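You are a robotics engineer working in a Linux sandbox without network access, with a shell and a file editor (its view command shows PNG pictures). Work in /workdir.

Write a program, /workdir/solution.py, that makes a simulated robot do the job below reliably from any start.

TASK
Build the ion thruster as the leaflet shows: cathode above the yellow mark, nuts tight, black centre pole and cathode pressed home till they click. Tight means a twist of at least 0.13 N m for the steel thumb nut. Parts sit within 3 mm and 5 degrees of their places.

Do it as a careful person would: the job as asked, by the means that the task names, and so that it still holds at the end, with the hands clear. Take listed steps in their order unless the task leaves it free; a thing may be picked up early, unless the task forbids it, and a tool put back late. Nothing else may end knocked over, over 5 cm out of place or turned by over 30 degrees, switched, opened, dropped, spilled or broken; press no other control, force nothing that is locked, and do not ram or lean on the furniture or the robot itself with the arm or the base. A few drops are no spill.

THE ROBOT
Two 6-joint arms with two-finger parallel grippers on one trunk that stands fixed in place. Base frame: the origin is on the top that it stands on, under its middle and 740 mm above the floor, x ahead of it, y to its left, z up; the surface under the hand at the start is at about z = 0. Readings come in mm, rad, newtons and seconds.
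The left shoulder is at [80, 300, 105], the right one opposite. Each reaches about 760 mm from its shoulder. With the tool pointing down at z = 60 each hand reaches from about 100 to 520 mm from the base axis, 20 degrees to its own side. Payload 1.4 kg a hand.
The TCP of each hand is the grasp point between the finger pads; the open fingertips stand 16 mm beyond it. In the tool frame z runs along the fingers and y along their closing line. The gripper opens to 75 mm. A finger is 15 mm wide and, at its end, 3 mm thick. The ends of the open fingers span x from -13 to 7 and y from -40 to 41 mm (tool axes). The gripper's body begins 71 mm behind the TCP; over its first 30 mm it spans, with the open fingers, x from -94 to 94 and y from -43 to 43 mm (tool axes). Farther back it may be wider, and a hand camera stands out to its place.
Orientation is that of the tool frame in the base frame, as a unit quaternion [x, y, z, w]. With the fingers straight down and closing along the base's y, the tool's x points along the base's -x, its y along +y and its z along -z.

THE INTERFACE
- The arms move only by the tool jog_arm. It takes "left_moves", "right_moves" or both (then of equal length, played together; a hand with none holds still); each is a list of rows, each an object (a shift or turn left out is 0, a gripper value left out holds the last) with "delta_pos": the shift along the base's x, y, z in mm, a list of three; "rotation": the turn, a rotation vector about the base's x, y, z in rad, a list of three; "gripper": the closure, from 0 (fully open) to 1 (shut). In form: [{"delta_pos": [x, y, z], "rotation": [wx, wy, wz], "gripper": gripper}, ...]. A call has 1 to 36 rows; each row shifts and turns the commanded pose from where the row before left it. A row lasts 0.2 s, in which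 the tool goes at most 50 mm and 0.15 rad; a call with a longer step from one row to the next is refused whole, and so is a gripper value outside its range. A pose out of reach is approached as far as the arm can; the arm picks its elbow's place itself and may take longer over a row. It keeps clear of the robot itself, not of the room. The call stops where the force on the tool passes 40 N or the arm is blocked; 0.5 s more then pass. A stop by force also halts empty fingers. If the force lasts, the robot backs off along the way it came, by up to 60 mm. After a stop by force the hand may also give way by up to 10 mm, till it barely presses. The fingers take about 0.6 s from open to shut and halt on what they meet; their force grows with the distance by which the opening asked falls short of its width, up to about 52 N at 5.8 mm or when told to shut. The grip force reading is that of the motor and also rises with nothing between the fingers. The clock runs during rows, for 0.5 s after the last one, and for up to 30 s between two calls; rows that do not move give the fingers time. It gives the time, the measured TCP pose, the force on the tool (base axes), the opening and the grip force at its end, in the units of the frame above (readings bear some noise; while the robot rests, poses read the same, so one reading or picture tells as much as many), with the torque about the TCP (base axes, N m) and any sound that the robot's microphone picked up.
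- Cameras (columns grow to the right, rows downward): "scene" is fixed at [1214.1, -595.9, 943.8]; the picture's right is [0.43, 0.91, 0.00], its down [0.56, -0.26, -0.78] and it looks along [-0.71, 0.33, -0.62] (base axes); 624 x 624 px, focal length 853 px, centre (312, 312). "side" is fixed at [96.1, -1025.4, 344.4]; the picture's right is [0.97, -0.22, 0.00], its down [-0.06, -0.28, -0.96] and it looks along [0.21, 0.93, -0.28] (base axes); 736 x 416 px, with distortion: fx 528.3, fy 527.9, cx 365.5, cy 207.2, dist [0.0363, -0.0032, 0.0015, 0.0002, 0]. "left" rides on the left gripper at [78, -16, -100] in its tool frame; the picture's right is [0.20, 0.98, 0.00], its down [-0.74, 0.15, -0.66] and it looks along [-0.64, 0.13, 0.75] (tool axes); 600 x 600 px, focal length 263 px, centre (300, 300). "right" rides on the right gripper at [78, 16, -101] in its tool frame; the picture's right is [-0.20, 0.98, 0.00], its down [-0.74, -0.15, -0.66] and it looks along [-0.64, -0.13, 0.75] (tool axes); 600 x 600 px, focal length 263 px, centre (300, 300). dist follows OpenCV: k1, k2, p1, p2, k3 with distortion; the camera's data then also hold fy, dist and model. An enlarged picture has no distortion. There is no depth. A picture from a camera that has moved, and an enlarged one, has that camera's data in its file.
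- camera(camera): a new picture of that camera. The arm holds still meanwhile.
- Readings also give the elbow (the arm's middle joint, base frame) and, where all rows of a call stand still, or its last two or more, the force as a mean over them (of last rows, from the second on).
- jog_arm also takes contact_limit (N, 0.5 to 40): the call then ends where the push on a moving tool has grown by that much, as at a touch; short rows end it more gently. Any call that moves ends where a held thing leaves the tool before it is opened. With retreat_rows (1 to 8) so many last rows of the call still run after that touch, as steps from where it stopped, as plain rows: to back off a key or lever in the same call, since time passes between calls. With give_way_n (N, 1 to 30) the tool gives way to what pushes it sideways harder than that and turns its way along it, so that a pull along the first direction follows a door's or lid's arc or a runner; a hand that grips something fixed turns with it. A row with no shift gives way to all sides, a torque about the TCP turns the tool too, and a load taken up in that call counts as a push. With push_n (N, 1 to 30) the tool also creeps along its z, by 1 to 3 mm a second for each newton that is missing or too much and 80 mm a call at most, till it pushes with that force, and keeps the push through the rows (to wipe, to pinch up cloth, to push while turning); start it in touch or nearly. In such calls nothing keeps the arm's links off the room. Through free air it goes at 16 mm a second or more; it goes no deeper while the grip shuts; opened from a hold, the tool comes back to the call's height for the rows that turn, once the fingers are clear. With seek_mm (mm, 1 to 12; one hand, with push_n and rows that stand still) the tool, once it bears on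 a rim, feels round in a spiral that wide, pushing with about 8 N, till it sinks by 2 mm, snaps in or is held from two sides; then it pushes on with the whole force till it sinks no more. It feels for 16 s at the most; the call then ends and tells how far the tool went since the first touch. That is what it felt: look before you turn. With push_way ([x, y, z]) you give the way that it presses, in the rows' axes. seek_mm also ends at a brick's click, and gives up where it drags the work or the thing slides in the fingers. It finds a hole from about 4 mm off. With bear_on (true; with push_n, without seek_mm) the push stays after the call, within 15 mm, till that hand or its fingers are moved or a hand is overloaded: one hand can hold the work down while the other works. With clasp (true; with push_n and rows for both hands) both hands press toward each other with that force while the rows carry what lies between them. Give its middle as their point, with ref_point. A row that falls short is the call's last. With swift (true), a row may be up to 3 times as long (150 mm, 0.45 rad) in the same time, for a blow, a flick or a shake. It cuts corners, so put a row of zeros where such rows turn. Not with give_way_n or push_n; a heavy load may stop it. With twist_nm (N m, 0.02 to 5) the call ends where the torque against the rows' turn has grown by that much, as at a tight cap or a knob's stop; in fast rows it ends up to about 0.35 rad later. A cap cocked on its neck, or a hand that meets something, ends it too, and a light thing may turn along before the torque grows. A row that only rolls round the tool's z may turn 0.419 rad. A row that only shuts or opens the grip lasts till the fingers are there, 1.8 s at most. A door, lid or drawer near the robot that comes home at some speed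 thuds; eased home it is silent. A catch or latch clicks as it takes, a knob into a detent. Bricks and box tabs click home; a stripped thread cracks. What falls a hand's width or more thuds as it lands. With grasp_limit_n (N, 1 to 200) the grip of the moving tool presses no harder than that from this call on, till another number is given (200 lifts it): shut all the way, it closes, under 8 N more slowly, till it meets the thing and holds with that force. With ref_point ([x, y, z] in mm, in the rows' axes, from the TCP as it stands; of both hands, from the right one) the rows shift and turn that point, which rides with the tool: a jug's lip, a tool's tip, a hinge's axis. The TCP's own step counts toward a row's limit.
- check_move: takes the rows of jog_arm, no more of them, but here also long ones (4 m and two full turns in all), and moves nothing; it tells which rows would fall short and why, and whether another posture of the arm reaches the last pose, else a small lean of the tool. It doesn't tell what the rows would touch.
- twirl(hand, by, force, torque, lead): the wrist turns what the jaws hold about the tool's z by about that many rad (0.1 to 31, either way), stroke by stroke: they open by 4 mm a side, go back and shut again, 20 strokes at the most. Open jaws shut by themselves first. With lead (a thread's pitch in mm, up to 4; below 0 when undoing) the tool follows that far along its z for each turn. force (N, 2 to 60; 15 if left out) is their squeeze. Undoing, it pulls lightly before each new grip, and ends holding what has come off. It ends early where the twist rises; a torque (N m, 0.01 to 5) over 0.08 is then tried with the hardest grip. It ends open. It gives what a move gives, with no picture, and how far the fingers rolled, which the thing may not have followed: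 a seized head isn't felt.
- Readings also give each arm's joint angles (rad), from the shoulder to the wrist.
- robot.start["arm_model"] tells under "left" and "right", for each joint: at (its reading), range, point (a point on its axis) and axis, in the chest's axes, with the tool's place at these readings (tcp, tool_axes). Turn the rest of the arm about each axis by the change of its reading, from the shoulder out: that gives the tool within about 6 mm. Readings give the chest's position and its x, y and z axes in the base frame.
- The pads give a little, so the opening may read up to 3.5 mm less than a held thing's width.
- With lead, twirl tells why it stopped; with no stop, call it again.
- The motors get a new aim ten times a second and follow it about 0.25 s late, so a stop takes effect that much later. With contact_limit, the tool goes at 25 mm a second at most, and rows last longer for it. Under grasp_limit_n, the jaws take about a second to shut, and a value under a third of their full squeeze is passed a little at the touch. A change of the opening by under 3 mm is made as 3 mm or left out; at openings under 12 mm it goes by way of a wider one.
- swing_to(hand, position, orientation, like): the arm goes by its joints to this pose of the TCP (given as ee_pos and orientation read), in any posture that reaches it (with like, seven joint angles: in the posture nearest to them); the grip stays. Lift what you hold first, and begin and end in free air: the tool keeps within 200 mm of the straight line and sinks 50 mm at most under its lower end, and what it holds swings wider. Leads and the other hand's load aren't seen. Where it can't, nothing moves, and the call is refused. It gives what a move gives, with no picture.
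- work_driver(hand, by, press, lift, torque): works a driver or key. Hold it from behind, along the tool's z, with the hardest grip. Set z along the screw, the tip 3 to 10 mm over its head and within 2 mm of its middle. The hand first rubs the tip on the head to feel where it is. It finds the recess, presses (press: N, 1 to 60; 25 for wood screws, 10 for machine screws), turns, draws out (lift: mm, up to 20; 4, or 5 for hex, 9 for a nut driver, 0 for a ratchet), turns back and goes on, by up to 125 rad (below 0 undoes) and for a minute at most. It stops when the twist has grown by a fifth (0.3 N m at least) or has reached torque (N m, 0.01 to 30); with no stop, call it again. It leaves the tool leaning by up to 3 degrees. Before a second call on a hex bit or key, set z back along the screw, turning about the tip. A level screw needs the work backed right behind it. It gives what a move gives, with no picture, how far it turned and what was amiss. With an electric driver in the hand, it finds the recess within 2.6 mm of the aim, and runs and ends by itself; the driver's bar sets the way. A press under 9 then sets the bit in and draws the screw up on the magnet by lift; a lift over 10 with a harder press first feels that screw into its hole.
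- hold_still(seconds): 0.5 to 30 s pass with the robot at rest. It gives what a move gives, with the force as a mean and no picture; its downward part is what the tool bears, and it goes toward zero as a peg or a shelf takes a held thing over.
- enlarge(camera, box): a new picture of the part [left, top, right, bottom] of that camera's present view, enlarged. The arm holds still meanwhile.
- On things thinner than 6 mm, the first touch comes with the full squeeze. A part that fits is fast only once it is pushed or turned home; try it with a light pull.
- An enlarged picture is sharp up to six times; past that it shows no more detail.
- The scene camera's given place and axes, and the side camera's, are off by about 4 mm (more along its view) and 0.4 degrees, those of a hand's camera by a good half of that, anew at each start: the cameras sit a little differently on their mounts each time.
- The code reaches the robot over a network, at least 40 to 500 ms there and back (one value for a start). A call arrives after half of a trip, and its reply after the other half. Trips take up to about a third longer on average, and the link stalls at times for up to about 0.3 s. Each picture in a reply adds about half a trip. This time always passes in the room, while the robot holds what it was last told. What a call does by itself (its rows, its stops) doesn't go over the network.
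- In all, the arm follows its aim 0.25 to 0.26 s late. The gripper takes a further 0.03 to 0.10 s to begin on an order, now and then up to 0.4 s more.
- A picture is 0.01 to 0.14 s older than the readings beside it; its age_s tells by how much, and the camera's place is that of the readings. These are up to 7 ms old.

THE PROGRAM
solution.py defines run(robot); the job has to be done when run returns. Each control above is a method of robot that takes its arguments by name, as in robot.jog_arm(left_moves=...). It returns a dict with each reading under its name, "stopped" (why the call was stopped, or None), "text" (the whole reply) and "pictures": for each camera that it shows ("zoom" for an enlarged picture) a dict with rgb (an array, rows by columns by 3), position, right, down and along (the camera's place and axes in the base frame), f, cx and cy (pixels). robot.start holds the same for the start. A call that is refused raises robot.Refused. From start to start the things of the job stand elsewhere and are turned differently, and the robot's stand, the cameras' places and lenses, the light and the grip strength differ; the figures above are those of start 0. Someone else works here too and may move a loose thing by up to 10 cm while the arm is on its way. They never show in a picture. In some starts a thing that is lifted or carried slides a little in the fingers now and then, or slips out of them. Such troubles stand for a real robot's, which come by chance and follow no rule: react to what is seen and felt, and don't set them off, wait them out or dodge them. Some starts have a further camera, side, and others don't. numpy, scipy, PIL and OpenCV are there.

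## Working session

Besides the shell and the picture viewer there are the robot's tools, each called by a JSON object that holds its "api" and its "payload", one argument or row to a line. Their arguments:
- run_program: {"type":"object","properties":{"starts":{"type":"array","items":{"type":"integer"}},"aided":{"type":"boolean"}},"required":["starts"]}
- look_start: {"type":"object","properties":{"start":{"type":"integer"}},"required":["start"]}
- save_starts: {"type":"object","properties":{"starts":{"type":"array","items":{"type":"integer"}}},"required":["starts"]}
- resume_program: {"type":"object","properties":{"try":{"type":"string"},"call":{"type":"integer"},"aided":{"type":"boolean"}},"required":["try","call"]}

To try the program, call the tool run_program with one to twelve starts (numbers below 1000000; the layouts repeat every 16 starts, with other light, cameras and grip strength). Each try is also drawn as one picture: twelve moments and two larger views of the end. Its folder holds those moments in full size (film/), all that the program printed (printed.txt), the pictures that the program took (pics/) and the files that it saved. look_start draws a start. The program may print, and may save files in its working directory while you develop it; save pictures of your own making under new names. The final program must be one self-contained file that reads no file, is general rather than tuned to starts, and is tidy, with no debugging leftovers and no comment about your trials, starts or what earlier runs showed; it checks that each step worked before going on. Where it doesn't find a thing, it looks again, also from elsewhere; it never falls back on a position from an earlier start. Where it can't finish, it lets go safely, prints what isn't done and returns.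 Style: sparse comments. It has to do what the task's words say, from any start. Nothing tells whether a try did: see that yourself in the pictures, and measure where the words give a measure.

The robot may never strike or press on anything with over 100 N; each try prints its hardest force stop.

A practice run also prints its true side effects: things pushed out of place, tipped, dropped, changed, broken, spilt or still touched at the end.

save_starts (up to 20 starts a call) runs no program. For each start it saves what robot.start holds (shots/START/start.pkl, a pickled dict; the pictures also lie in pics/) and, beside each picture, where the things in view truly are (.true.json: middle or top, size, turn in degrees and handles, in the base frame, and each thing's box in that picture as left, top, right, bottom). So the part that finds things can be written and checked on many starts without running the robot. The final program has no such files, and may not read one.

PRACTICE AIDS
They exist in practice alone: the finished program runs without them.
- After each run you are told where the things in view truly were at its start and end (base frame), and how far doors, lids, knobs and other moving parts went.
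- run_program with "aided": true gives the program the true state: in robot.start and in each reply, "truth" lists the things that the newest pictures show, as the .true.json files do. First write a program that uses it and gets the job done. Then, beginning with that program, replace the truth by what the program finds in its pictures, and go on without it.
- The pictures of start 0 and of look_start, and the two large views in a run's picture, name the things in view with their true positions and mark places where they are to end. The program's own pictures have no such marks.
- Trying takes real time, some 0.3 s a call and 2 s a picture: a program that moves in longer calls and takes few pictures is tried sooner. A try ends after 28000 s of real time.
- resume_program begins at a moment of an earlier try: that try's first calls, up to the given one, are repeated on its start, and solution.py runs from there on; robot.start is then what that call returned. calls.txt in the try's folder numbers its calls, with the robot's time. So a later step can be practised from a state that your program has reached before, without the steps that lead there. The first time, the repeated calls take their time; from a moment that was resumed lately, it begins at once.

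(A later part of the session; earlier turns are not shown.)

```bash
cd /workdir; cat src/a_geometry.py src/b_shapes.py
```

```text
"""Builds the ion thruster. Lengths are in mm, angles in rad, poses are 4x4 matrices."""
from functools import cache, cached_property
from itertools import product

import cv2
import numpy as np
from numpy.linalg import inv, norm
from scipy.spatial import ConvexHull
from scipy.spatial.transform import Rotation

DEG = np.pi / 180
UP = np.array([0.0, 0.0, 1.0])
DOWN = np.diag([-1.0, 1.0, -1.0, 1.0])
CORNERS = ((1, 1), (-1, 1), (-1, -1), (1, -1))


class Trouble(Exception):
    """A step did not work."""


# ---------------------------------------------------------------- geometry

def frame(R=np.eye(3), p=(0, 0, 0)):
    T = np.zeros(np.broadcast_shapes(np.shape(R)[:-2], np.shape(p)[:-1]) + (4, 4))
    T[..., :3, :3], T[..., :3, 3], T[..., 3, 3] = R, p, 1
    return T


def vector(*parts):
    return np.stack(np.broadcast_arrays(*parts), -1).astype(float)


def shift(x, y, z):
    return frame(p=vector(x, y, z))


def turn(x, y, z):
    w = vector(x, y, z)
    return frame(Rotation.from_rotvec(w.reshape(-1, 3)).as_matrix().reshape(w.shape + (3,)))


def yaw(a):
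    return turn(0, 0, a)


def nudge(e):
    return frame(Rotation.from_rotvec(e[..., 3:]).as_matrix(), e[..., :3])


def offset(T):
    return np.concatenate([T[..., :3, 3], Rotation.from_matrix(T[..., :3, :3]).as_rotvec()], -1)


def apply(T, P):
    return np.asarray(P) @ T[:3, :3].T + T[:3, 3]


def unit(v):
    return v / (norm(v, axis=-1, keepdims=True) + 1e-12)


def heading(v):
    return np.arctan2(v[..., 1], v[..., 0])


def angle(a, b):
    return np.arctan2(norm(np.cross(a, b), axis=-1), (a * b).sum(-1))


def spread(move, degrees):
    return np.diag(np.r_[np.ones(3) * move, np.ones(3) * DEG * degrees] ** 2)


class Cylinder:
    def __init__(self, r, z0, z1, x=0.0, y=0.0):
        self.r, self.z0, self.z1, self.xy = r, z0, z1, np.array([x, y])

    def distance(self, P):
        out = norm(P[:, :2] - self.xy, axis=1) - self.r
        off = np.maximum(self.z0 - P[:, 2], P[:, 2] - self.z1)
        return np.where((out > 0) & (off > 0), np.hypot(out, off), np.maximum(out, off))

    def crosses(self, P, D, grow):
        o = P[:, :2] - self.xy
        a, b = (D[:, :2] ** 2).sum(1) + 1e-9, (o * D[:, :2]).sum(1)
        w = np.sqrt(np.maximum(b * b - a * ((o * o).sum(1) - (self.r + grow) ** 2), 0))
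        t = (np.array([[self.z0 - grow], [self.z1 + grow]]) - P[:, 2]) / (D[:, 2] + 1e-9)
        return np.maximum((-b - w) / a, t.min(0)).clip(0) < np.minimum((w - b) / a, t.max(0)).clip(None, 1)

    def points(self, step):
        rings = np.linspace(self.z0, self.z1, 2 + int((self.z1 - self.z0) / step))
        return np.vstack([circle(self.r, z, *self.xy, step=step)[0] for z in rings])


class Hull:
    def __init__(self, corners):
        self.corners = np.array(corners, float)
        self.hull = ConvexHull(self.corners)
        planes = np.unique(self.hull.equations.round(6), axis=0)
        self.n, self.d = planes[:, :3], planes[:, 3]

    def distance(self, P):
        return (P @ self.n.T + self.d).max(1)

    def crosses(self, P, D, grow):
        rate = D @ self.n.T + 1e-9
        t = (grow - P @ self.n.T - self.d) / rate
        return np.where(rate < 0, t, 0).max(1).clip(0) < np.where(rate > 0, t, 1).min(1).clip(None, 1)

    def points(self, step):
        found = [self.corners]
        for a, b, c in self.corners[self.hull.simplices]:
            n = 1 + int(1.5 * max(norm(b - a), norm(c - a), norm(c - b)) / step)
            u, v = np.nonzero(np.add.outer(np.arange(n + 1), np.arange(n + 1)) <= n)
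            found.append(a + np.outer(u / n, b - a) + np.outer(v / n, c - a))
        P = np.vstack(found)
        return P[np.unique(np.floor(P / step), axis=0, return_index=True)[1]]


def box(x0, x1, y0, y1, z0, z1):
    return Hull([(x, y, z) for x in (x0, x1) for y in (y0, y1) for z in (z0, z1)])


def circle(r, z, x=0.0, y=0.0, step=2.0):
    n = max(10, int(2 * np.pi * r / step))
    a = (np.arange(n) + 0.5) * 2 * np.pi / n
    c, s = np.cos(a), np.sin(a)
    return np.c_[x + r * c, y + r * s, z + 0 * a], np.c_[-s, c, 0 * a]


def line(a, b, step=2.0):
    a, b = np.array(a, float), np.array(b, float)
    n = max(2, int(norm(b - a) / step))
    return a + np.outer((np.arange(n) + 1) / (n + 1), b - a), np.tile(unit(b - a), (n, 1))


def rectangle(x0, x1, y0, y1, z, step=2.0):
    c = [(x0, y0, z), (x1, y0, z), (x1, y1, z), (x0, y1, z)]
    return joined([line(c[i - 1], c[i], step) for i in range(4)])


def joined(edges):
    return np.vstack([e[0] for e in edges]), np.vstack([e[1] for e in edges])


class Shape:
    """Solids hide and collide; edges, rims and the outlines of flanks are sought in pictures.

    A rim (r, z, out, up) is a circle that shows only where its face, with that normal, does.
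    """

    def __init__(self, solids, edges=(), rims=(), flanks=(), step=2.0, grid=4.0):
        self.solids, self.edges, self.rims, self.flanks, self.step = solids, list(edges), rims, flanks, step
        self.bound(np.vstack([s.points(grid) for s in solids]))

    def bound(self, points):
        self.points, self.lo, self.hi = points, points.min(0), points.max(0)
        self.middle, self.radius = (self.lo + self.hi) / 2, norm(self.hi - self.lo) / 2

    def outline(self, eye):
        edges = list(self.edges)
        for r, z, out, up in self.rims:
            P, D = circle(r, z, step=self.step)
            shows = (unit(eye - P) * unit(np.c_[P[:, :2] * out / r, np.full(len(P), up)])).sum(1) > 0.12
            edges.append((P[shows], D[shows]))
        for c in self.flanks:
            view = eye[:2] - c.xy
            half = np.arccos(min(1.0, c.r / (norm(view) + 1e-9)))
            for a in heading(view) + np.array([half, -half]) if half else ():
                xy = c.xy + c.r * np.array([np.cos(a), np.sin(a)])
                edges.append(line([*xy, c.z0], [*xy, c.z1], self.step))
        return joined(edges)

    def hides(self, P, eye, grow):
        return np.any([s.crosses(P, eye - P, grow) for s in self.solids], axis=0)

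    def distance(self, P):
        return np.min([s.distance(P) for s in self.solids], axis=0)


class Group(Shape):
    def __init__(self, bodies):
        self.bodies = bodies
        self.bound(np.vstack([b.points for b in bodies]))

    def outline(self, eye):
        return joined([b.outline(eye) for b in self.bodies])

    def hides(self, P, eye, grow):
        return np.any([b.hides(P, eye, grow) for b in self.bodies], axis=0)

    def distance(self, P):
        return np.min([b.shape.distance(apply(inv(b.pose), P)) for b in self.bodies], axis=0)


class Body:
    def __init__(self, shape, pose):
        self.shape, self.pose = shape, pose

    @property
    def middle(self):
        return apply(self.pose, self.shape.middle)

    @property
    def points(self):
        return apply(self.pose, self.shape.points)

    def outline(self, eye):
        P, D = self.shape.outline(apply(inv(self.pose), eye))
        return apply(self.pose, P), D @ self.pose[:3, :3].T

    def hides(self, P, eye, grow):
        way, middle = unit(P - eye), self.middle - eye
        hidden = middle @ middle - (way @ middle).clip(0) ** 2 < (self.shape.radius + 2) ** 2
        if hidden.any():
            back = inv(self.pose)
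            hidden[hidden] = self.shape.hides(apply(back, P[hidden]), apply(back, eye), grow)
        return hidden

    def clearance(self, P, limit=15.0):
        Q = apply(inv(self.pose), P)
        Q = Q[np.all((Q > self.shape.lo - limit) & (Q < self.shape.hi + limit), axis=1)]
        return min(limit, self.shape.distance(Q).min()) if len(Q) else limit


# ---------------------------------------------------------------- the things and the hand

POSTS = [(38.0 * i, 38.0 * j) for i, j in CORNERS]
DECK, POST_TOP, PLATE_TOP, STUD_TOP, BORE_X, TRAY_FLOOR = 36.0, 80.0, 84.0, 98.0, 39.5, 4.0


def fixture_shape():
    """The yellow mark lies toward +x."""
    posts = POSTS + [(0, 0)]
    pins = [Cylinder(2.5, 82, 94, *p) for p in POSTS] + [Cylinder(3, 81, 87)]
    base = Hull([(x * i, y * j, z) for x, y, z in ((84.5, 69.5, 0), (84.5, 69.5, 7.7), (83, 68, 10)) for i, j in CORNERS])
    solids = [base, box(-49.3, 49.3, -49.3, 49.3, 28, 35.4), Cylinder(3, 80, 87), *(Cylinder(2.5, 80, 96, *p) for p in POSTS),
              *(Cylinder(5, 30, 78.5, *p) for p in posts)]
    edges = [rectangle(-84.5, 84.5, -69.5, 69.5, 7.7, 4), rectangle(-49.3, 49.3, -49.3, 49.3, 35.4, 3),
             rectangle(56.1, 82, -16, 16, 10, 2), rectangle(-39, 39, -67, -57, 10, 4), circle(2, 88.1),
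             *(circle(r, 12.2, 75 * i, 60 * j) for r in (4.3, 2.1) for i, j in CORNERS),
             *(circle(1.2, STUD_TOP, *p) for p in POSTS), *(circle(3.5, POST_TOP, *p) for p in posts)]
    return Shape(solids, edges, flanks=pins + [Cylinder(5, 38, 77, *p) for p in posts], step=3)


def round_shape(r, height, rims, flank=None, step=1.5):
    flank = flank or Cylinder(r, 2, height - 2)
    return Shape([Cylinder(flank.r, 0, height - 1.5)], rims=rims, flanks=[flank], step=step)


def coil_shape(r, h):
    rims = [(r, h, 0, 1), (r, h - 1.5, 1, 0), (6.3, h, 0, 1), (5.35, h - 1, -1, 1), (r, 0, 1, 0), (r - 0.3, 1.7, 1, 0)]
    return round_shape(r, h, rims, Cylinder(r - 0.3, 3, h - 3), 1.2)


def bevel(r, z, size, out):
    return [(r, z - size, out, 1), (r - out * size, z, 0, 1)]


def plate_shape():
    """The brass block lies toward +x."""
    sides = [line((*a, z), (*b, z), 3) for z in (0, 4) for s in (48, -48) for a, b in (((s, -44), (s, 44)), ((-44, s), (44, s)))]
    block = [rectangle(31, 47.9, -9.9, 9.9, 23.9, 1), circle(5.3, 24, BORE_X, step=1),
             *(line((x, y, 6), (x, y, 22)) for x in (31, 47.9) for y in (-9.9, 9.9))]
    holes = [circle(28.5, 4, step=3), *(circle(2.9, 4, *p, step=1) for p in POSTS)]
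    return Shape([box(-48, 48, -48, 48, 0, 4), box(31, 47.9, -9.9, 9.9, 0, 23.9)], sides + block + holes)


def cathode_shape():
    """The thin end is at z = 0."""
    rims = [(4.5, 0.6, 1, 0), (3.9, 0, 0, -1), (8, 16, 1, -1), (8, 22, 1, 1), (7, 22, 1, 1), (7, 49.5, 1, 1), (4.5, 52, 0, 1)]
    flanks = [Cylinder(4.5, 1, 15), Cylinder(8, 16.3, 21.7), Cylinder(7, 23, 49)]
    return Shape([Cylinder(4.5, 0.6, 16), Cylinder(8, 16, 22), Cylinder(7, 22, 49.5), Cylinder(4.5, 22, 52)],
                 rims=rims, flanks=flanks, step=0.8)


def tray_shape():
    walls = [box(-125, 125, s * 118, s * 125, 0, 12) for s in (1, -1)] + [box(s * 118, s * 125, -125, 125, 0, 12) for s in (1, -1)]
    return Shape([box(-125, 125, -125, 125, 0, TRAY_FLOOR), *walls], grid=20)


class Kind:
    """circles are the radii that show on its top; it is gripped across width, over the heights band."""

    def __init__(self, name, count, shape, height, circles, width, band):
        self.name, self.count, self.shape, self.height = name, count, shape, height
        self.circles, self.width, self.band = circles, width, band


FIXTURE, TRAY = fixture_shape(), tray_shape()
SMALL_COIL = Kind("small coil", 1, coil_shape(11.5, 38), 38, (11.5, 5.5), 23, (16, 38))
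LARGE_COIL = Kind("large coil", 4, coil_shape(14, 44), 44, (14, 5.5), 28, (20, 44))
CHANNEL = Kind("ceramic channel", 1, round_shape(28, 48, [*bevel(28, 48, 0.8, 1), *bevel(24.9, 48, 0.8, -1), *bevel(15, 48, 0.8, 1),
                                                          *bevel(11.9, 48, 0.8, -1), (28, 0.5, 1, 0)], step=2.5),
               48, (28, 25, 15, 12), 56, (22, 48))
RING = Kind("anode ring", 1, round_shape(24.5, 18, [*bevel(24.5, 18, 1, 1), *bevel(15.6, 18, 1, -1), (24.5, 0.9, 1, 0)], step=2),
            18, (24, 16), 49, (9, 18))
POLE = Kind("centre pole", 1, round_shape(11.5, 16, [*bevel(11.5, 16, 1.2, 1), (11.5, 0.3, 1, 0)], step=0.8), 16, (11,), 23, (6.5, 16))
PLATE = Kind("pole plate", 1, plate_shape(), 4, (28.5,), 17, (7, 24))
NUT = Kind("thumb nut", 4, round_shape(9, 16, [(8.4, 16, 0, 1), *bevel(2.8, 16, 0.45, -1), (8.9, 6.4, 1, 0)], Cylinder(8.9, 7, 14), 0.7),
           16, (8.4, 3), 18, (6, 16))
CATHODE = Kind("cathode", 1, cathode_shape(), 52, (), 14, (24, 49))
HOLDER = Kind("cathode holder", 1, Shape([Cylinder(18.3, 0, 4.5), Cylinder(10, 0, 23)], flanks=[Cylinder(10, 6, 23)], step=1.5,
                                         rims=[(18.3, 4.9, 0, 1), (18.3, 0, 1, 0), (10, 24, 0, 1), (5.55, 24, 0, 1), (10, 4.9, 1, 0)]),
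              24, (10, 5.5), 20, (8, 24))
KINDS = (PLATE, CHANNEL, RING, LARGE_COIL, SMALL_COIL, HOLDER, CATHODE, NUT, POLE)

OPENING, TIP = 75.1, 16.0
FINGER_PROFILE = ((TIP, -5, 3), (-11, -30, 7.5), (-36, -66, 18.5), (-56, -96, 36))  # z, back x, thickness


def finger_shape(side):
    corners = [[(x, side * y, z) for x in (6.3, back) for y in (0, thick)] for z, back, thick in FINGER_PROFILE]
    return Shape([Hull(a + b) for a, b in zip(corners, corners[1:])] + [box(-92, 7, 0, side * 38, -72, -56)])


FINGERS = {side: finger_shape(side) for side in (1, -1)}
PALM = Shape([box(-94, 7, -50, 50, -84, -60), box(-76, -12, -32, 32, -200, -80)], grid=7)
CAMERA = Shape([box(-12, 70, -12, 12, -112, -88), box(62, 104, -36, 36, -122, -80)], grid=7)


def gripper(tool, gap):
    return [Body(FINGERS[s], tool @ shift(0, s * gap / 2, 0)) for s in (1, -1)] + [Body(PALM, tool)]


def finger_outline(gap, eye):
    """The sharp edges of the fingers that a hand camera at eye has against the background."""
    edges = []
    for s in (1, -1):
        ends = [((5.59, 3.18, 14), (5.77, 6.11, -3)), ((6.13, 8.77, -15), (6.25, 17.06, -35)), ((5.5, 0.5, TIP), (5.5, 2.5, TIP))]
        if s * eye[1] < gap / 2 - 3:
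            ends += [((-8.99, -0.11, 12), (-29.5, 0.71, -11)), ((3.5, 0.1, TIP), (-3.5, 0.1, TIP))]
        edges += [line(*((x, s * (gap / 2 + w), z) for x, w, z in pair), 0.7) for pair in ends]
    return Shape([Cylinder(1, -90, -89)], edges)
```

```bash
cd /workdir; cat src/c_vision.py src/d_arm.py
```

```text
# ---------------------------------------------------------------- pictures

def coppery(colour):
    r, g, b = np.moveaxis(colour, -1, 0)
    return (r - g > 0.6 * (g - b)) & (r - b > 0.25 * r + 4)


class Picture:
    def __init__(self, data):
        self.rgb, self.f = data["rgb"], data["f"]
        self.centre = np.array([data["cx"], data["cy"]]) - 0.5
        axes = np.array([data["right"], data["down"], data["along"]]).T
        self.pose = self.read_pose = frame(Rotation.from_matrix(axes).as_matrix(), data["position"])
        self.soft = cv2.GaussianBlur(self.rgb.astype(np.float32), (0, 0), 0.8)
        self.grain = max(2.0, 3 * float(np.median(np.abs(self.soft[2::4] - self.soft[1:-1:4]))))
        wound = cv2.morphologyEx(coppery(self.soft).astype(np.float32), cv2.MORPH_CLOSE, np.ones((3, 3)))
        self.plain = 1 - cv2.erode(wound, np.ones((5, 5)))  # the turns of a winding are no edges
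        self.hand, self.fields = [], {}

    @property
    def eye(self):
        return self.pose[:3, 3]

    @cached_property
    def free(self):
        """1 where the hand doesn't cover the view."""
        mask = np.ones(self.rgb.shape[:2], np.float32)
        for body in self.hand:
            for solid in body.shape.solids:
                P = apply(body.pose, solid.points(8.0))
                uv = self.project(P[apply(inv(self.pose), P)[:, 2] > 8])
                if len(uv):
                    cv2.fillConvexPoly(mask, cv2.convexHull(uv.round().astype(np.int32)), 0.0)
        return cv2.erode(mask, np.ones((5, 5)))

    def project(self, P):
        Q = apply(inv(self.pose), P)
        return Q[..., :2] / np.maximum(Q[..., 2:], 1.0) * self.f + self.centre

    def tangents(self, P, D):
        uv = self.project(P)
        return uv, unit(self.project(P + 0.1 * D) - uv)

    def on_level(self, uv, z):
        ray = np.concatenate([(uv - self.centre) / self.f, np.ones_like(uv[..., :1])], -1) @ self.pose[:3, :3].T
        return self.eye + ray * (z - self.eye[2]) / np.minimum(ray[..., 2:], -1e-3)

    def inside(self, uv, rim=4):
        return np.all((uv > rim) & (uv < np.array(self.rgb.shape[1::-1]) - 1 - rim), axis=-1)

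    def sees(self, P, blockers=(), grow=1.0):
        seen = self.inside(self.project(P))
        for b in [*self.hand, *blockers]:
            if seen.any():
                seen[seen] = ~b.hides(P[seen], self.eye, grow)
        return seen

    def colours(self, P):
        return sample(self.soft, self.project(P))

    def field(self, blur):
        """Edge directions as doubled angles, of about unit length on a clear edge."""
        if blur not in self.fields:
            self.fields[blur] = direction_field(self.soft, self.plain, self.grain, blur)
        return self.fields[blur]


def sample(image, uv):
    flat = uv.reshape(-1, uv.shape[-2] if uv.ndim > 1 else 1, 2).astype(np.float32)
    rows = [cv2.remap(image, flat[i:i + 30000], None, cv2.INTER_LINEAR, borderMode=cv2.BORDER_REPLICATE)
            for i in range(0, len(flat), 30000)]
    return np.concatenate(rows).reshape(uv.shape[:-1] + image.shape[2:])


def direction_field(image, weight, grain, blur):
    image = cv2.GaussianBlur(image, (0, 0), blur / 2)
    gx, gy = (cv2.Sobel(image, cv2.CV_32F, *d, scale=1 / 8) * weight[..., None] for d in ((1, 0), (0, 1)))
    xx, yy, xy = (gx * gx).mean(2), (gy * gy).mean(2), (gx * gy).mean(2)
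    energy = xx + yy
    floor = (1.5 * grain) ** 2 / max(1.0, blur) + 0.25 * cv2.dilate(energy, np.ones((1 + 2 * int(blur + 1),) * 2))
    return cv2.GaussianBlur(np.dstack([yy - xx, -2 * xy]) / (energy + floor)[..., None], (0, 0), blur / 2)


def support(pic, uv, t, blur):
    """How well the picture's edges run along the tangents t at the points uv."""
    g = sample(pic.field(blur), uv)
    return (g[..., 0] * (t[..., 0] ** 2 - t[..., 1] ** 2) + g[..., 1] * 2 * t[..., 0] * t[..., 1]) * pic.inside(uv)


def peaks(score, size, least, most):
    rows, cols = np.nonzero((score >= cv2.dilate(score, np.ones((size, size)))) & (score > least))
    order = np.argsort(-score[rows, cols])[:most]
    return rows[order], cols[order]


def edges_across(pic, uv, t, reach):
    """Offsets and strengths of the strongest edges on the normal through each point."""
    n = np.c_[t[:, 1], -t[:, 0]]
    s = np.arange(-reach - 1.5, reach + 1.6, 0.5)
    across = uv[:, None] + s[:, None] * n[:, None]
    strips = np.array([sample(pic.soft, across + k * t[:, None]) for k in (-1.5, 0, 1.5)])
    mean = strips.mean(0)
    g = np.sqrt(((mean[:, 2:] - mean[:, :-2]) ** 2).mean(2))
    along = np.sqrt(((strips[2] - strips[0]) ** 2).mean(2))[:, 2:-2] / 3
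    a, b, c = g[:, :-2], g[:, 1:-1], g[:, 2:]
    peak = (b > a) & (b >= c) & (b > pic.grain) & (along < 0.5 * b) & (sample(pic.plain, across[:, 2:-2]) > 0.5)
    at = s[2:-2] + 0.25 * (a - c) / np.minimum(a - 2 * b + c, -1e-6)
    best = np.argsort(-b * peak, axis=1)[:, :5]
    strength = np.take_along_axis(b * peak, best, 1)
    return np.where(strength > 0, np.take_along_axis(at, best, 1), 1e3), strength


def visible_edges(pic, body, blockers, framed=True):
    P, D = body.shape.outline(apply(inv(body.pose), pic.eye))
    W = apply(body.pose, P)
    seen = (pic.sees(W, blockers) if framed else True) & ~body.hides(W, pic.eye, -0.15)
    return P[seen], D[seen]


def image_rates(pic, pose, P, n):
    """Pixels along n that the body's points P move per mm and rad of the body, in its own axes."""
    M = inv(pic.pose) @ pose
    Q = apply(M, P)
    g = (np.c_[n, -(n * Q[:, :2]).sum(1) / Q[:, 2]] * pic.f / Q[:, 2:]) @ M[:3, :3]
    return np.c_[g, np.cross(P, g)]


class Fit:
    def __init__(self, pose, info=None, score=0.0, count=0):
        self.pose, self.info, self.score, self.count = pose, info, score, count


def settle(pic, body, start, cov, blockers, width):
    """Slides the body's edges onto the picture's, from the pose start, with the body's pose as the prior."""
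    pose, prior = start, inv(cov)
    for wide, narrow in ((width, width / 2), (width / 2, 1.0), (1.2, 0.6)):
        P, D = visible_edges(pic, Body(body.shape, pose), blockers)
        if len(P) < 12:
            return Fit(body.pose)
        uv, t = pic.tangents(apply(pose, P), D @ pose[:3, :3].T)
        at, strength = edges_across(pic, uv, t, np.ceil(2.5 * wide))
        J = image_rates(pic, pose, P, np.c_[t[:, 1], -t[:, 0]])
        away, e = offset(inv(body.pose) @ pose), np.zeros(6)
        trust = np.sqrt(strength / (strength.max(1, keepdims=True) + 3 * pic.grain))
        for sigma in np.geomspace(wide, narrow, 8):
            r = at - (J @ e)[:, None]
            w = trust * np.exp(-0.5 * (r / sigma) ** 2)
            w *= min(1.0, 60 / len(P)) / (w.sum(1, keepdims=True) + 0.1) / (0.8 * sigma) ** 2
            info = J.T @ (J * w.sum(1, keepdims=True))
            e += np.linalg.solve(info + prior, J.T @ (w * r).sum(1) - prior @ (away + e))
        pose = pose @ nudge(e)
    hits = np.abs(at - (J @ e)[:, None]).min(1) < 1.1
    return Fit(pose, info, hits.mean(), len(P))


def fit(pic, body, cov, blockers=(), tries=3):
    """The pose near the body's, within cov, at which its edges best match the picture."""
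    P, D = visible_edges(pic, body, blockers)
    if len(P) < 12:
        return Fit(body.pose)
    uv, t = pic.tangents(apply(body.pose, P), D @ body.pose[:3, :3].T)
    J = np.array([image_rates(pic, body.pose, P, np.tile(n, (len(P), 1))) for n in np.eye(2)])
    mean = J.mean(1)
    sway = mean @ cov @ mean.T
    reach = min(90.0, 3 * np.sqrt(np.linalg.eigvalsh(sway)[1]) + 2)
    gain = cov @ mean.T @ inv(sway + 0.1 * np.eye(2))
    rest = J - mean[:, None]
    width = np.clip(np.sqrt(np.einsum("kni,ij,knj->", rest, cov - gain @ mean @ cov, rest) / len(P)), 2.0, 6.0)
    blur = 2 if max(width, reach / 12) < 3 else 4
    steps = np.arange(-reach, reach + 1, blur / 2)
    grid = np.stack(np.meshgrid(steps, steps), -1)
    few = slice(None, None, 1 + len(P) // 150)
    score = support(pic, uv[few] + grid[..., None, :], t[few], blur).mean(-1)
    score *= np.exp(-0.02 * ((grid @ inv(sway + 4 * np.eye(2))) * grid).sum(-1))
    starts = [grid[r, c] for r, c in zip(*peaks(score.astype(np.float32), 5, 0.6 * score.max(), tries))]
    fits = [settle(pic, body, body.pose @ nudge(gain @ s), cov, blockers, width) for s in starts]
    return max(fits, key=lambda f: f.score, default=Fit(body.pose))


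# ---------------------------------------------------------------- arms

SHOULDER, UPPER_ARM, FOREARM, FOREARM_BEND, WRIST_LINK = (20.0, 105.0), 264.0, 252.2, 0.2403, 74.0
WRIST = np.array([-44.0, 0.0, -166.3])  # in the tool frame
LOWEST = np.array([-2.2, -1.5, 0.06, -1.536, -1.536, -2.059])
HIGHEST = np.array([2.2, 2.0, 3.0, 1.536, 1.536, 2.059])
TYPICAL = np.array([0.0, 0.45, 1.45, 1.25, 0.0, 0.0])

# What the readings don't know of an arm: joint offsets, sag, the places of base and tool, and play.
OFFSETS, SAG, BASE, TOOL, PLAY, DRIFT = slice(0, 6), slice(6, 10), slice(10, 16), slice(16, 22), slice(22, 28), slice(28, 31)
DOUBT = np.r_[np.array([1, 1.5, 1.5, 4, 3, 3]) * DEG, np.full(4, 0.8 * DEG), 6, 6, 6, np.full(3, 0.4 * DEG),
              1.5, 1.5, 1.5, np.full(3, 0.6 * DEG), np.array([0.08, 0.04, 0.04, 0.08, 0.08, 0.1]) * DEG, 0.3, 0.3, 0.3]


def linkage(q):
    """Shoulder, elbow, wrist joint and wrist centre about the arm's base. q is azimuth, three pitches, tilt, roll."""
    out = vector(np.cos(q[..., 0]), np.sin(q[..., 0]), 0)
    points = [SHOULDER[0] * out + SHOULDER[1] * UP]
    pitches = np.moveaxis(np.cumsum(q[..., 1:4], -1) - [0, FOREARM_BEND, 0], -1, 0)[..., None]
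    for length, pitch in zip((UPPER_ARM, FOREARM, WRIST_LINK), pitches):
        points.append(points[-1] + length * (np.sin(pitch) * out + np.cos(pitch) * UP))
    return points


def forward(q):
    R = Rotation.from_euler("YXZ", vector(q[..., 1:4].sum(-1) - np.pi, -q[..., 4], -q[..., 5])).as_matrix()
    R = (yaw(q[..., 0]) @ frame(R) @ DOWN)[..., :3, :3]
    return frame(R, linkage(q)[3] - R @ WRIST)


def backward(T):
    """The joints for tool poses about the arm's base; out of reach, the elbow is past its limit."""
    centre = T[..., :3, 3] + T[..., :3, :3] @ WRIST
    azimuth = heading(centre)
    M = yaw(-azimuth) @ T @ DOWN
    pitch = np.pi + np.arctan2(M[..., 0, 2], M[..., 2, 2])
    r = norm(centre[..., :2], axis=-1) - SHOULDER[0] - WRIST_LINK * np.sin(pitch)
    z = centre[..., 2] - SHOULDER[1] - WRIST_LINK * np.cos(pitch)
    bend = np.arccos(np.clip((r * r + z * z - UPPER_ARM ** 2 - FOREARM ** 2) / (2 * UPPER_ARM * FOREARM), -1, 1))
    shoulder = np.arctan2(r, z) - np.arctan2(FOREARM * np.sin(bend), UPPER_ARM + FOREARM * np.cos(bend))
    elbow = np.where(bend > 0.3, bend + FOREARM_BEND, -1)
    return vector(azimuth, shoulder, elbow, pitch - shoulder - bend - FOREARM_BEND, np.arcsin(M[..., 1, 2].clip(-1, 1)),
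                  -np.arctan2(M[..., 1, 0], M[..., 1, 1]))


def margin(q):
    return np.minimum(q - LOWEST, HIGHEST - q).min(-1)


def bending(q, errors):
    """True joint angles less read ones."""
    weight = (forward(q) @ [-35, 0, -120, 1])[..., :3]
    levers = [(yaw(-q[..., 0])[..., :3, :3] @ (weight - p)[..., None])[..., 0] / 300 for p in linkage(q)]
    sag = errors[..., SAG] * vector(levers[0][..., 0], levers[1][..., 0], levers[2][..., 0], levers[3][..., 1])
    return errors[..., OFFSETS] + errors[..., PLAY] + sag @ np.eye(4, 6, 1)


class Belief:
    """A Kalman filter over the errors of both arms and the fixture's x, y and turn."""

    def __init__(self):
        self.x = np.zeros(2 * len(DOUBT) + 3)
        self.P = np.diag(np.r_[DOUBT, DOUBT, 1, 1, 1] ** 2)

    def rates(self, pose_of, x):
        poses = pose_of(x + 1e-4 * np.eye(len(x) + 1, len(x), -1))
        return poses[0], offset(inv(poses[0]) @ poses[1:]).T / 1e-4

    def doubt(self, pose_of):
        H = self.rates(pose_of, self.x)[1]
        return H @ self.P @ H.T

    def update(self, pose_of, measured, info, noise):
        x = self.x
        for _ in range(3):
            expected, H = self.rates(pose_of, x)
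            gain = self.P @ H.T @ np.linalg.solve(np.eye(6) + info @ (H @ self.P @ H.T + noise), info)
            x = self.x + gain @ (offset(inv(expected) @ measured) + H @ (x - self.x))
        P = self.P - gain @ H @ self.P
        self.x, self.P = x, (P + P.T) / 2

    def fade(self, which, keep, sigma):
        self.x[which] *= keep
        self.P[which] *= keep
        self.P[:, which] *= keep
        self.P[which, which] += (1 - keep ** 2) * sigma ** 2


class Arm:
    """Poses going in and out are true ones, as far as the belief knows; aim and read are in the robot's terms."""

    def __init__(self, robot, side, belief):
        self.robot, self.side, self.belief = robot, side, belief
        self.outward = 1 if side == "left" else -1
        self.errors = np.arange(len(DOUBT)) + len(DOUBT) * (side == "right")
        foot = np.add(robot.start["arm_model"][side]["point"][0], robot.start["chest position"])
        self.base = shift(foot[0], foot[1], 0)
        self.take(robot.start)
        self.aim, self.held, self.hold = self.read, None, None
        self.given_mount = self.mount = inv(self.read) @ Picture(robot.start["pictures"][side]).pose

    def take(self, reply):
        self.reply = reply
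        self.read = frame(Rotation.from_quat(reply[self.side + "_orientation"]).as_matrix(), reply[self.side + "_ee_pos"])
        self.gap, self.force = reply[self.side + "_finger_gap"], np.array(reply[self.side + "_force"])
        self.q = backward(inv(self.base) @ self.read)

    def true_base(self, errors):
        moved = forward(TYPICAL + bending(TYPICAL, errors) - errors[..., PLAY]) - forward(TYPICAL)
        return self.base @ frame(p=errors[..., DRIFT] - moved[..., :3, 3]) @ nudge(errors[..., BASE])

    def tool_at(self, q, x=None):
        errors = (self.belief.x if x is None else x)[..., self.errors]
        return self.true_base(errors) @ forward(q + bending(q, errors)) @ nudge(errors[..., TOOL])

    @property
    def tool(self):
        return self.tool_at(self.q)

    def joints(self, tool):
        errors = self.belief.x[self.errors]
        q = backward(inv(self.true_base(errors)) @ tool @ inv(nudge(errors[TOOL])))
        return q - bending(q - errors[OFFSETS], errors)

    def picture(self, box=None):
        if box is None:
            data = self.robot.camera(camera=self.side)["pictures"][self.side]
        else:
            data = self.robot.enlarge(camera=self.side, box=[int(v) for v in box])["pictures"]["zoom"]
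        pic = Picture(data)
        pic.arm, pic.gap, pic.q = self, self.gap, backward(inv(self.base) @ pic.pose @ inv(self.given_mount))
        return self.posed(pic)

    def posed(self, pic):
        pic.tool = self.tool_at(pic.q)
        pic.pose, pic.hand = pic.tool @ self.mount, gripper(pic.tool, pic.gap)
        return pic

    def zoom(self, points, rim=8.0):
        """An enlarged picture that takes in the points, with rim mm to spare."""
        Q = apply(inv(self.tool @ self.mount), points)
        lens = self.robot.start["pictures"][self.side]
        size, depth = len(lens["rgb"]), np.maximum(Q[:, 2:], 20)
        uv = np.vstack([(Q[:, :2] + d) / depth for d in (rim, -rim)]) * lens["f"] + [lens["cx"], lens["cy"]]
        lo, hi = uv.min(0).clip(0, size), uv.max(0).clip(0, size)
        half = int(np.clip((hi - lo).max(), size / 6, size) / 2)
        middle = np.clip((lo + hi) // 2, half, size - half)
        return self.picture([*(middle - half), *(middle + half)])

    def jog(self, rows, **options):
        """Plays the rows; tells whether they ran to their end."""
        before = self.q
        for i in range(0, len(rows), 36):
            self.take(self.robot.jog_arm(**{self.side + "_moves": rows[i:i + 36]}, **options))
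            for row in rows[i:i + 36]:
                self.aim = frame(turn(*row.get("rotation", (0, 0, 0)))[:3, :3] @ self.aim[:3, :3],
                                 self.aim[:3, 3] + row.get("delta_pos", 0))
            lag = offset(inv(self.aim) @ self.read)
            short = bool(self.reply["stopped"]) or norm(lag[:3]) > 6 or norm(lag[3:]) > 4 * DEG
            if short:
                self.aim = self.read
                break
        keep = 0.9 * np.exp(-np.abs(self.q - before).sum() / 0.6)
        self.belief.fade(self.errors[PLAY.start:], keep, DOUBT[PLAY.start:])
        return not short

    def rows(self, postures, step=35.0, swing=0.13):
        rows, last = [], self.aim
        for T in self.base @ forward(np.array(postures)):
            move, spin = T[:3, 3] - last[:3, 3], offset(T @ inv(last))[3:]
            n = int(1 + max(norm(move) / step, norm(spin) / swing))
            rows += [{"delta_pos": (move / n).tolist(), "rotation": (spin / n).tolist()}] * n
            last = T
        return rows

    def move(self, *tools, step=20.0, **options):
        """Goes straight through the poses."""
        postures = self.joints(np.array(tools))
        if margin(postures).min() < -0.01:
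            raise Trouble("a pose is out of reach")
        return self.jog(self.rows(postures, step), **options)

    def open(self, gap):
        self.jog([{"gripper": float(np.clip(1 - gap / OPENING, 0, 1))}])

    def shut(self, force=200):
        self.jog([{"gripper": 1.0}, {}, {}], grasp_limit_n=force)
```

```bash
cd /workdir; cat src/e_finding.py src/f_world.py
```

```text
# ---------------------------------------------------------------- finding things

class Part(Body):
    def __init__(self, kind, pose):
        super().__init__(kind.shape, pose)
        self.kind, self.score, self.range = kind, 0.0, np.inf

    @property
    def upright(self):
        return self.pose[2, 2] > 0.9


def tints(colour):
    """Red and blue against green, and the brightness."""
    r, g, b = np.moveaxis(colour + 4.0, -1, 0)
    return r / g, b / g, g


def yellowish(colour):
    red, blue, light = tints(colour)
    return (blue < 0.68) & (red > 0.85) & ~coppery(colour) & (light > 30)


def fixture_guesses(pic):
    """Poses of the fixture around the picture's yellow patches; the camera's tilt may be far off."""
    P, D = (a[::3] for a in joined(FIXTURE.edges[:4]))
    turns = yaw(np.arange(0, 360, 5) * DEG) @ shift(-69, 0, -10)
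    points, ways = (np.einsum("kij,nj->kni", turns[:, :3], np.c_[a, np.full(len(a), w)]) for a, w in ((P, 1), (D, 0)))
    _, _, stats, centres = cv2.connectedComponentsWithStats(yellowish(pic.soft).astype(np.uint8))
    pose, guesses = pic.pose, []
    for area, centre in zip(stats[1:, 4], centres[1:]):
        spot = pic.on_level(centre, 10)
        patch = pic.project(spot + np.array([(14.5 * i, 14.5 * j, 0) for i, j in CORNERS]))
        if norm(spot - pic.eye) > 800 or not 0.2 < area / (cv2.contourArea(patch.astype(np.float32)) + 1) < 2.5:
            continue
        for roll, pitch in product(np.arange(-6, 7, 3) * DEG, np.arange(-8, 9, 2) * DEG):
            pic.pose = pic.tool @ turn(roll, pitch, 0) @ inv(pic.tool) @ pose
            spot = pic.on_level(centre, 10)
            score = support(pic, *pic.tangents(points + spot, ways), 4).mean(1)
            guesses.append((score.max(), pose @ inv(pic.pose) @ shift(*spot) @ turns[score.argmax()]))
        pic.pose = pose
    return [T for _, T in sorted(guesses, key=lambda g: -g[0])[:6]]


class Plan:
    """A picture as seen from straight above, true to scale at one height."""

    def __init__(self, pic, level, size=640):
        self.corner = np.r_[pic.on_level(pic.centre * [1, 0.6], level)[:2].clip(pic.eye[:2] - 200, pic.eye[:2] + 200) - size / 2, level]
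        self.pic, self.level = pic, level
        uv = pic.project(self.corner + vector(*np.meshgrid(np.arange(size), np.arange(size)), 0))
        self.shown = sample(pic.free, uv) * pic.inside(uv)
        self.colour = sample(pic.soft, uv)
        self.field = direction_field(self.colour, sample(pic.plain, uv) * self.shown, pic.grain, 2)

    def place(self, rows, cols, level):
        return self.pic.on_level(self.pic.project(self.corner + vector(cols, rows, 0)), level)

    def circles(self, radii, level, most):
        """Centres of the best matches to concentric circles."""
        scale = (self.pic.eye[2] - self.level) / (self.pic.eye[2] - level)
        n = int(max(radii) * scale) + 4
        x, y = np.meshgrid(np.arange(-n, n + 1), np.arange(-n, n + 1))
        band = sum(np.exp(-0.5 * (np.hypot(x, y) - r * scale) ** 2) / r ** 0.5 for r in radii)
        band /= band.sum()
        a = 2 * np.arctan2(y, x)
        score = -sum(cv2.filter2D(self.field[..., i], -1, band * f(a)) for i, f in enumerate((np.cos, np.sin)))
        return self.place(*peaks(score, 9, 0.1, most), level)


def brass_heading(pic, spot):
    turns = np.arange(0, 360, 4) * DEG
    block = vector(*np.meshgrid(np.arange(32, 48, 3), np.arange(-9, 10, 3)), 24).reshape(-1, 3)
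    share = yellowish(pic.colours(spot + np.einsum("kij,nj->kni", yaw(turns)[:, :3, :3], block))).mean(1)
    return np.angle(share ** 4 @ np.exp(1j * turns)) if share.max() > 0.3 else None


def looks_right(pic, part, blockers):
    """Whether the colours on the part's near side and top suit its kind."""
    kind, eye = part.kind, apply(inv(part.pose), pic.eye)

    def colours(r, heights, around=np.linspace(-1, 1, 9)):
        a, z = np.meshgrid(heading(eye) + around, heights)
        P = apply(part.pose, vector(r * np.cos(a), r * np.sin(a), z).reshape(-1, 3))
        return pic.colours(P)[pic.sees(P, blockers)]

    def grey(c):
        red, blue, _ = tints(c)
        return len(c) > 2 and np.mean((red > 0.74) & (red < 1.25) & (blue < 1.32) & (blue > 0.7)) > 0.55

    def light(c):
        return np.median(c[:, 1]) if len(c) else np.nan

    whole = np.arange(16) * np.pi / 8
    if kind is CATHODE:
        return grey(colours(8, [18, 20], np.linspace(-0.6, 0.6, 5))) and not coppery(colours(7, [28, 36, 44])).any()
    if kind is PLATE:
        return grey(colours(36, [4], whole))
    r = kind.width / 2
    side = colours(r, kind.height * np.array([0.3, 0.5, 0.7]))
    copper = len(side) > 2 and coppery(side).mean() > 0.4
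    steep = angle(eye - [0, 0, kind.height], UP) < 12 * DEG
    if (kind in (LARGE_COIL, SMALL_COIL)) != copper and not steep:
        return False
    top = colours(r - (1.5 if kind is CHANNEL else 3.2), [kind.height], whole)
    if kind is POLE:
        return light(top) < 0.62 * light(colours(r + 8, [0], whole)) and light(colours(2, [16], whole)) < 1.3 * light(top) + 8
    if kind is NUT:
        return grey(top) and light(colours(1, [16], whole)) < 0.85 * light(top)
    return kind is RING or grey(top)


def standing_guesses(pic, plans, kind, floor):
    top = TRAY_FLOOR + kind.height
    level = 46 if top > 35 else 16
    if level not in plans:
        plans[level] = Plan(pic, level)
    for spot in plans[level].circles(kind.circles, top, 3 * kind.count + 5):
        spot = pic.on_level(pic.project(spot), floor(spot) + kind.height) - kind.height * UP
        a = brass_heading(pic, spot) if kind is PLATE else 0.0
        if a is not None:
            yield shift(*spot) @ yaw(a)


def lying_guesses(pic, plans, floor):
    """Poses of the cathode around white patches of the size of its collar."""
    if 16 not in plans:
        plans[16] = Plan(pic, 16)
    plan = plans[16]
    white = plan.colour.min(2)
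    spots = plan.place(*peaks((cv2.GaussianBlur(white, (0, 0), 2.5) - cv2.GaussianBlur(white, (0, 0), 7)) * plan.shown, 11, 5, 60), 15)
    guesses = []
    for spot in spots:
        spot = pic.on_level(pic.project(spot), floor(spot) + 13) - 5 * UP
        poses = shift(*spot) @ yaw(np.arange(0, 360, 10) * DEG) @ turn(0, 92 * DEG, 0) @ shift(0, 0, -19)
        edges = [Body(CATHODE.shape, T).outline(pic.eye) for T in poses]
        scores = [support(pic, *pic.tangents(P[::3], D[::3]), 2).mean() for P, D in edges]
        guesses += [(scores[i], poses[i]) for i in np.argsort(scores)[-2:]]
    return [T for _, T in sorted(guesses, key=lambda g: -g[0])[:16]]


class BenchMap:
    """What colour the bench top has where, summed over pictures."""
    CELL, CORNER, CELLS = 4.0, np.array([-100.0, -900.0, 4.0]), (400, 260)

    def __init__(self):
        self.spots = self.CORNER + self.CELL * vector(*np.meshgrid(*map(np.arange, self.CELLS[::-1])), 0)
        self.votes = {name: np.zeros(self.CELLS) for name in ("green", "blue", "black", "white")}

    def add(self, pic):
        uv = pic.project(self.spots)
        weight = sample(pic.free, uv) * pic.inside(uv) * (300 / norm(self.spots - pic.eye, axis=-1)) ** 3
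        red, blue, light = tints(sample(pic.soft, uv))
        green = (red < 0.8) & (blue > 0.8) & (blue < 1.24)
        if (green * weight).sum() > 100:
            usual = np.average(light, weights=green * weight)
            masks = green, (red < 0.85) & (blue > 1.24), (red > 0.8) & (light < 0.7 * usual), (red > 0.85) & (light > usual)
            for votes, mask in zip(self.votes.values(), masks):
                votes += mask * weight

    def rectangle(self, colour, width, depth, near, within):
        """The pose of the rectangle that is most of that colour, with green along its sides."""
        total = sum(self.votes.values()) + 0.05
        mine, green = self.votes[colour] / total, self.votes["green"] / total
        n = int(np.hypot(width, depth) / 2 / self.CELL) + 5
        grid = self.CELL * vector(*np.meshgrid(np.arange(-n, n + 1), np.arange(-n, n + 1)), 0)
        best = (0.0, None)
        allowed = norm(self.spots - near, axis=-1) < within
        for a in np.arange(0, 90 if width == depth else 180, 2) * DEG:
            out = (np.abs(apply(yaw(-a), grid)[..., :2]) - [width / 2, depth / 2]).max(-1)
            kernel = np.clip(-out / self.CELL, -1, 1) * (out < 14) * np.where(out > -14, 1, 0.1)
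            score = cv2.filter2D(mine - green, -1, kernel / np.abs(kernel).sum()) * allowed
            best = max(best, (score.max(), shift(*self.spots.reshape(-1, 3)[score.argmax(), :2], 0) @ yaw(a)), key=lambda b: b[0])
        return best


# ---------------------------------------------------------------- what is known of the room

NOISE = spread([0.15, 0.15, 0.2], 0.08)
STANDING = spread([3, 3, 0.6], [0.15, 0.15, 4])
LYING = spread([3, 3, 3], [7, 7, 1])
EASEL = Shape([Hull([(x, y, z) for x in (-215, 215) for y, z in ((-102, 0), (-102, 10), (-25, 270), (100, 270), (100, 0))])], grid=40)
MOUNTS = [Body(Shape([Cylinder(52, 0, 110), Cylinder(35, 0, 900)], grid=40), np.eye(4)),
          *(Body(Shape([Cylinder(48, 0, 160), box(-38, 38, -102, 102, 0, 8)], grid=40), shift(60, y, 0)) for y in (300, -300))]


class World:
    def __init__(self):
        self.belief, self.map = Belief(), BenchMap()
        self.built, self.loose = [], []  # built parts are in the fixture's frame
        self.trays, self.easels, self.anchored = [], [], False

    def origin(self, x=None):
        x = self.belief.x if x is None else x
        return shift(x[..., -3], x[..., -2], 0) @ yaw(x[..., -1])

    def thruster(self, *without):
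        return Body(Group([Body(FIXTURE, np.eye(4)), *(p for p in self.built if p not in without)]), self.origin())

    def things(self, *without):
        return [p for p in self.loose if p not in without] + [self.thruster(*without)] * self.anchored + self.easels

    def floor(self, spot):
        return TRAY_FLOOR * any(np.abs(apply(inv(t.pose), spot)[:2]).max() < 122 for t in self.trays)

    def blockers(self, arm, *without):
        load = [Body(arm.held.shape, arm.tool @ arm.hold)] if arm.held and arm.held not in without else []
        return self.things(*without) + load

    def measure(self, pic, body, pose_of, free, blockers, least):
        """Fits the body in the picture and learns from a good fit how the arm is off."""
        arm = pic.arm

        def seen(x):
            return inv(arm.tool_at(pic.q, x) @ arm.mount) @ pose_of(x)

        found = fit(arm.posed(pic), body, 2 * (self.belief.doubt(seen) + free) + spread(1, 0.4), blockers)
        if found.score >= least:
            relative = inv(pic.pose) @ found.pose
            self.belief.update(seen, relative, found.info, free + NOISE)
            found.pose = arm.posed(pic).pose @ relative
        return found

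    def sight_thruster(self, pic):
        others = [b for b in self.blockers(pic.arm) if not isinstance(b.shape, Group)]
        return self.measure(pic, self.thruster(), self.origin, 0, others, 0.5).score >= 0.5

    def find_thruster(self, pic):
        """Looks for the thruster with an arm, or a thruster, that may be far from where it is believed."""
        arm, shape = pic.arm, self.thruster().shape
        fits = [fit(arm.posed(pic), Body(shape, T), spread(5, 2.5)) for T in fixture_guesses(pic)]
        for pitch, roll in product((-5, 0, 5), (-4, 0, 4)) if self.anchored else ():
            T = pic.tool @ turn(0, pitch * DEG, roll * DEG) @ inv(pic.tool) @ self.origin()
            fits.append(fit(pic, Body(shape, T), spread(10, 2.5), tries=2))
        best = max(fits, key=lambda f: f.score * (f.count > 200), default=None)
        if not best or best.score < 0.6 or best.count <= 200:
            return False
        if not self.anchored or norm((best.pose - self.origin())[:2, 3]) > 70:
            self.belief.fade(np.arange(-3, 0), 0, np.array([100, 100, 0.5]))
            self.belief.x[-3:] = *best.pose[:2, 3], heading(best.pose[:, 0])
        self.belief.update(lambda x: inv(arm.tool_at(pic.q, x) @ arm.mount) @ self.origin(x), inv(pic.pose) @ best.pose, best.info,
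                           spread(2, 0.5))
        self.anchored = True
        return self.sight_thruster(pic)

    def detect(self, pic, kinds=KINDS):
        """The loose parts that the picture shows."""
        plans, parts = {}, []
        fixed = [b for b in self.blockers(pic.arm) if b not in self.loose]
        for kind in kinds:
            guesses = lying_guesses(pic, plans, self.floor) if kind is CATHODE else standing_guesses(pic, plans, kind, self.floor)
            fresh = []
            for T in guesses:
                part = Part(kind, T)
                part.range = norm(part.middle - pic.eye)
                if part.range > 520 or any(b.clearance(part.points) < -3.5 for b in fixed + parts + MOUNTS):
                    continue
                found = fit(pic, part, LYING if kind is CATHODE else STANDING + spread([0, 0, 2], 0.5), fixed + parts, tries=1)
                part.pose, part.score = found.pose, found.score
                whole = len(visible_edges(pic, part, (), False)[0])
                if found.score > 0.3 and found.count > 0.6 * whole:
                    part.ok = looks_right(pic, part, fixed + parts)
                    fresh.append(part)
            self.all += fresh
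            for part in sorted(fresh, key=lambda p: -p.score):
                if part.ok and part.score > 0.6 and all(b.clearance(part.points) > -3.5 for b in parts):
                    parts.append(part)
        return parts


def calibrate(arm):
    """Finds where the hand camera really sits, from the fingers."""
    infos, pulls, cov = [inv(spread(3, 0.2))], [], spread(2, 0.2)
    for gap in (45, OPENING):
        arm.open(gap)
        outline = finger_outline(arm.gap, arm.mount[:3, 3])
        pic = arm.zoom(apply(arm.tool, outline.edges[0][0].tolist() + outline.outline(None)[0].tolist()), 4)
        pic.pose, pic.hand = arm.given_mount, []
        found = fit(pic, Body(outline, np.eye(4)), cov)
        if found.score > 0.6:
            infos.append(found.info)
            pulls.append(found.info @ offset(found.pose))
    if pulls:
        arm.mount = inv(nudge(np.linalg.solve(sum(infos), sum(pulls)))) @ arm.given_mount
    return bool(pulls)
```

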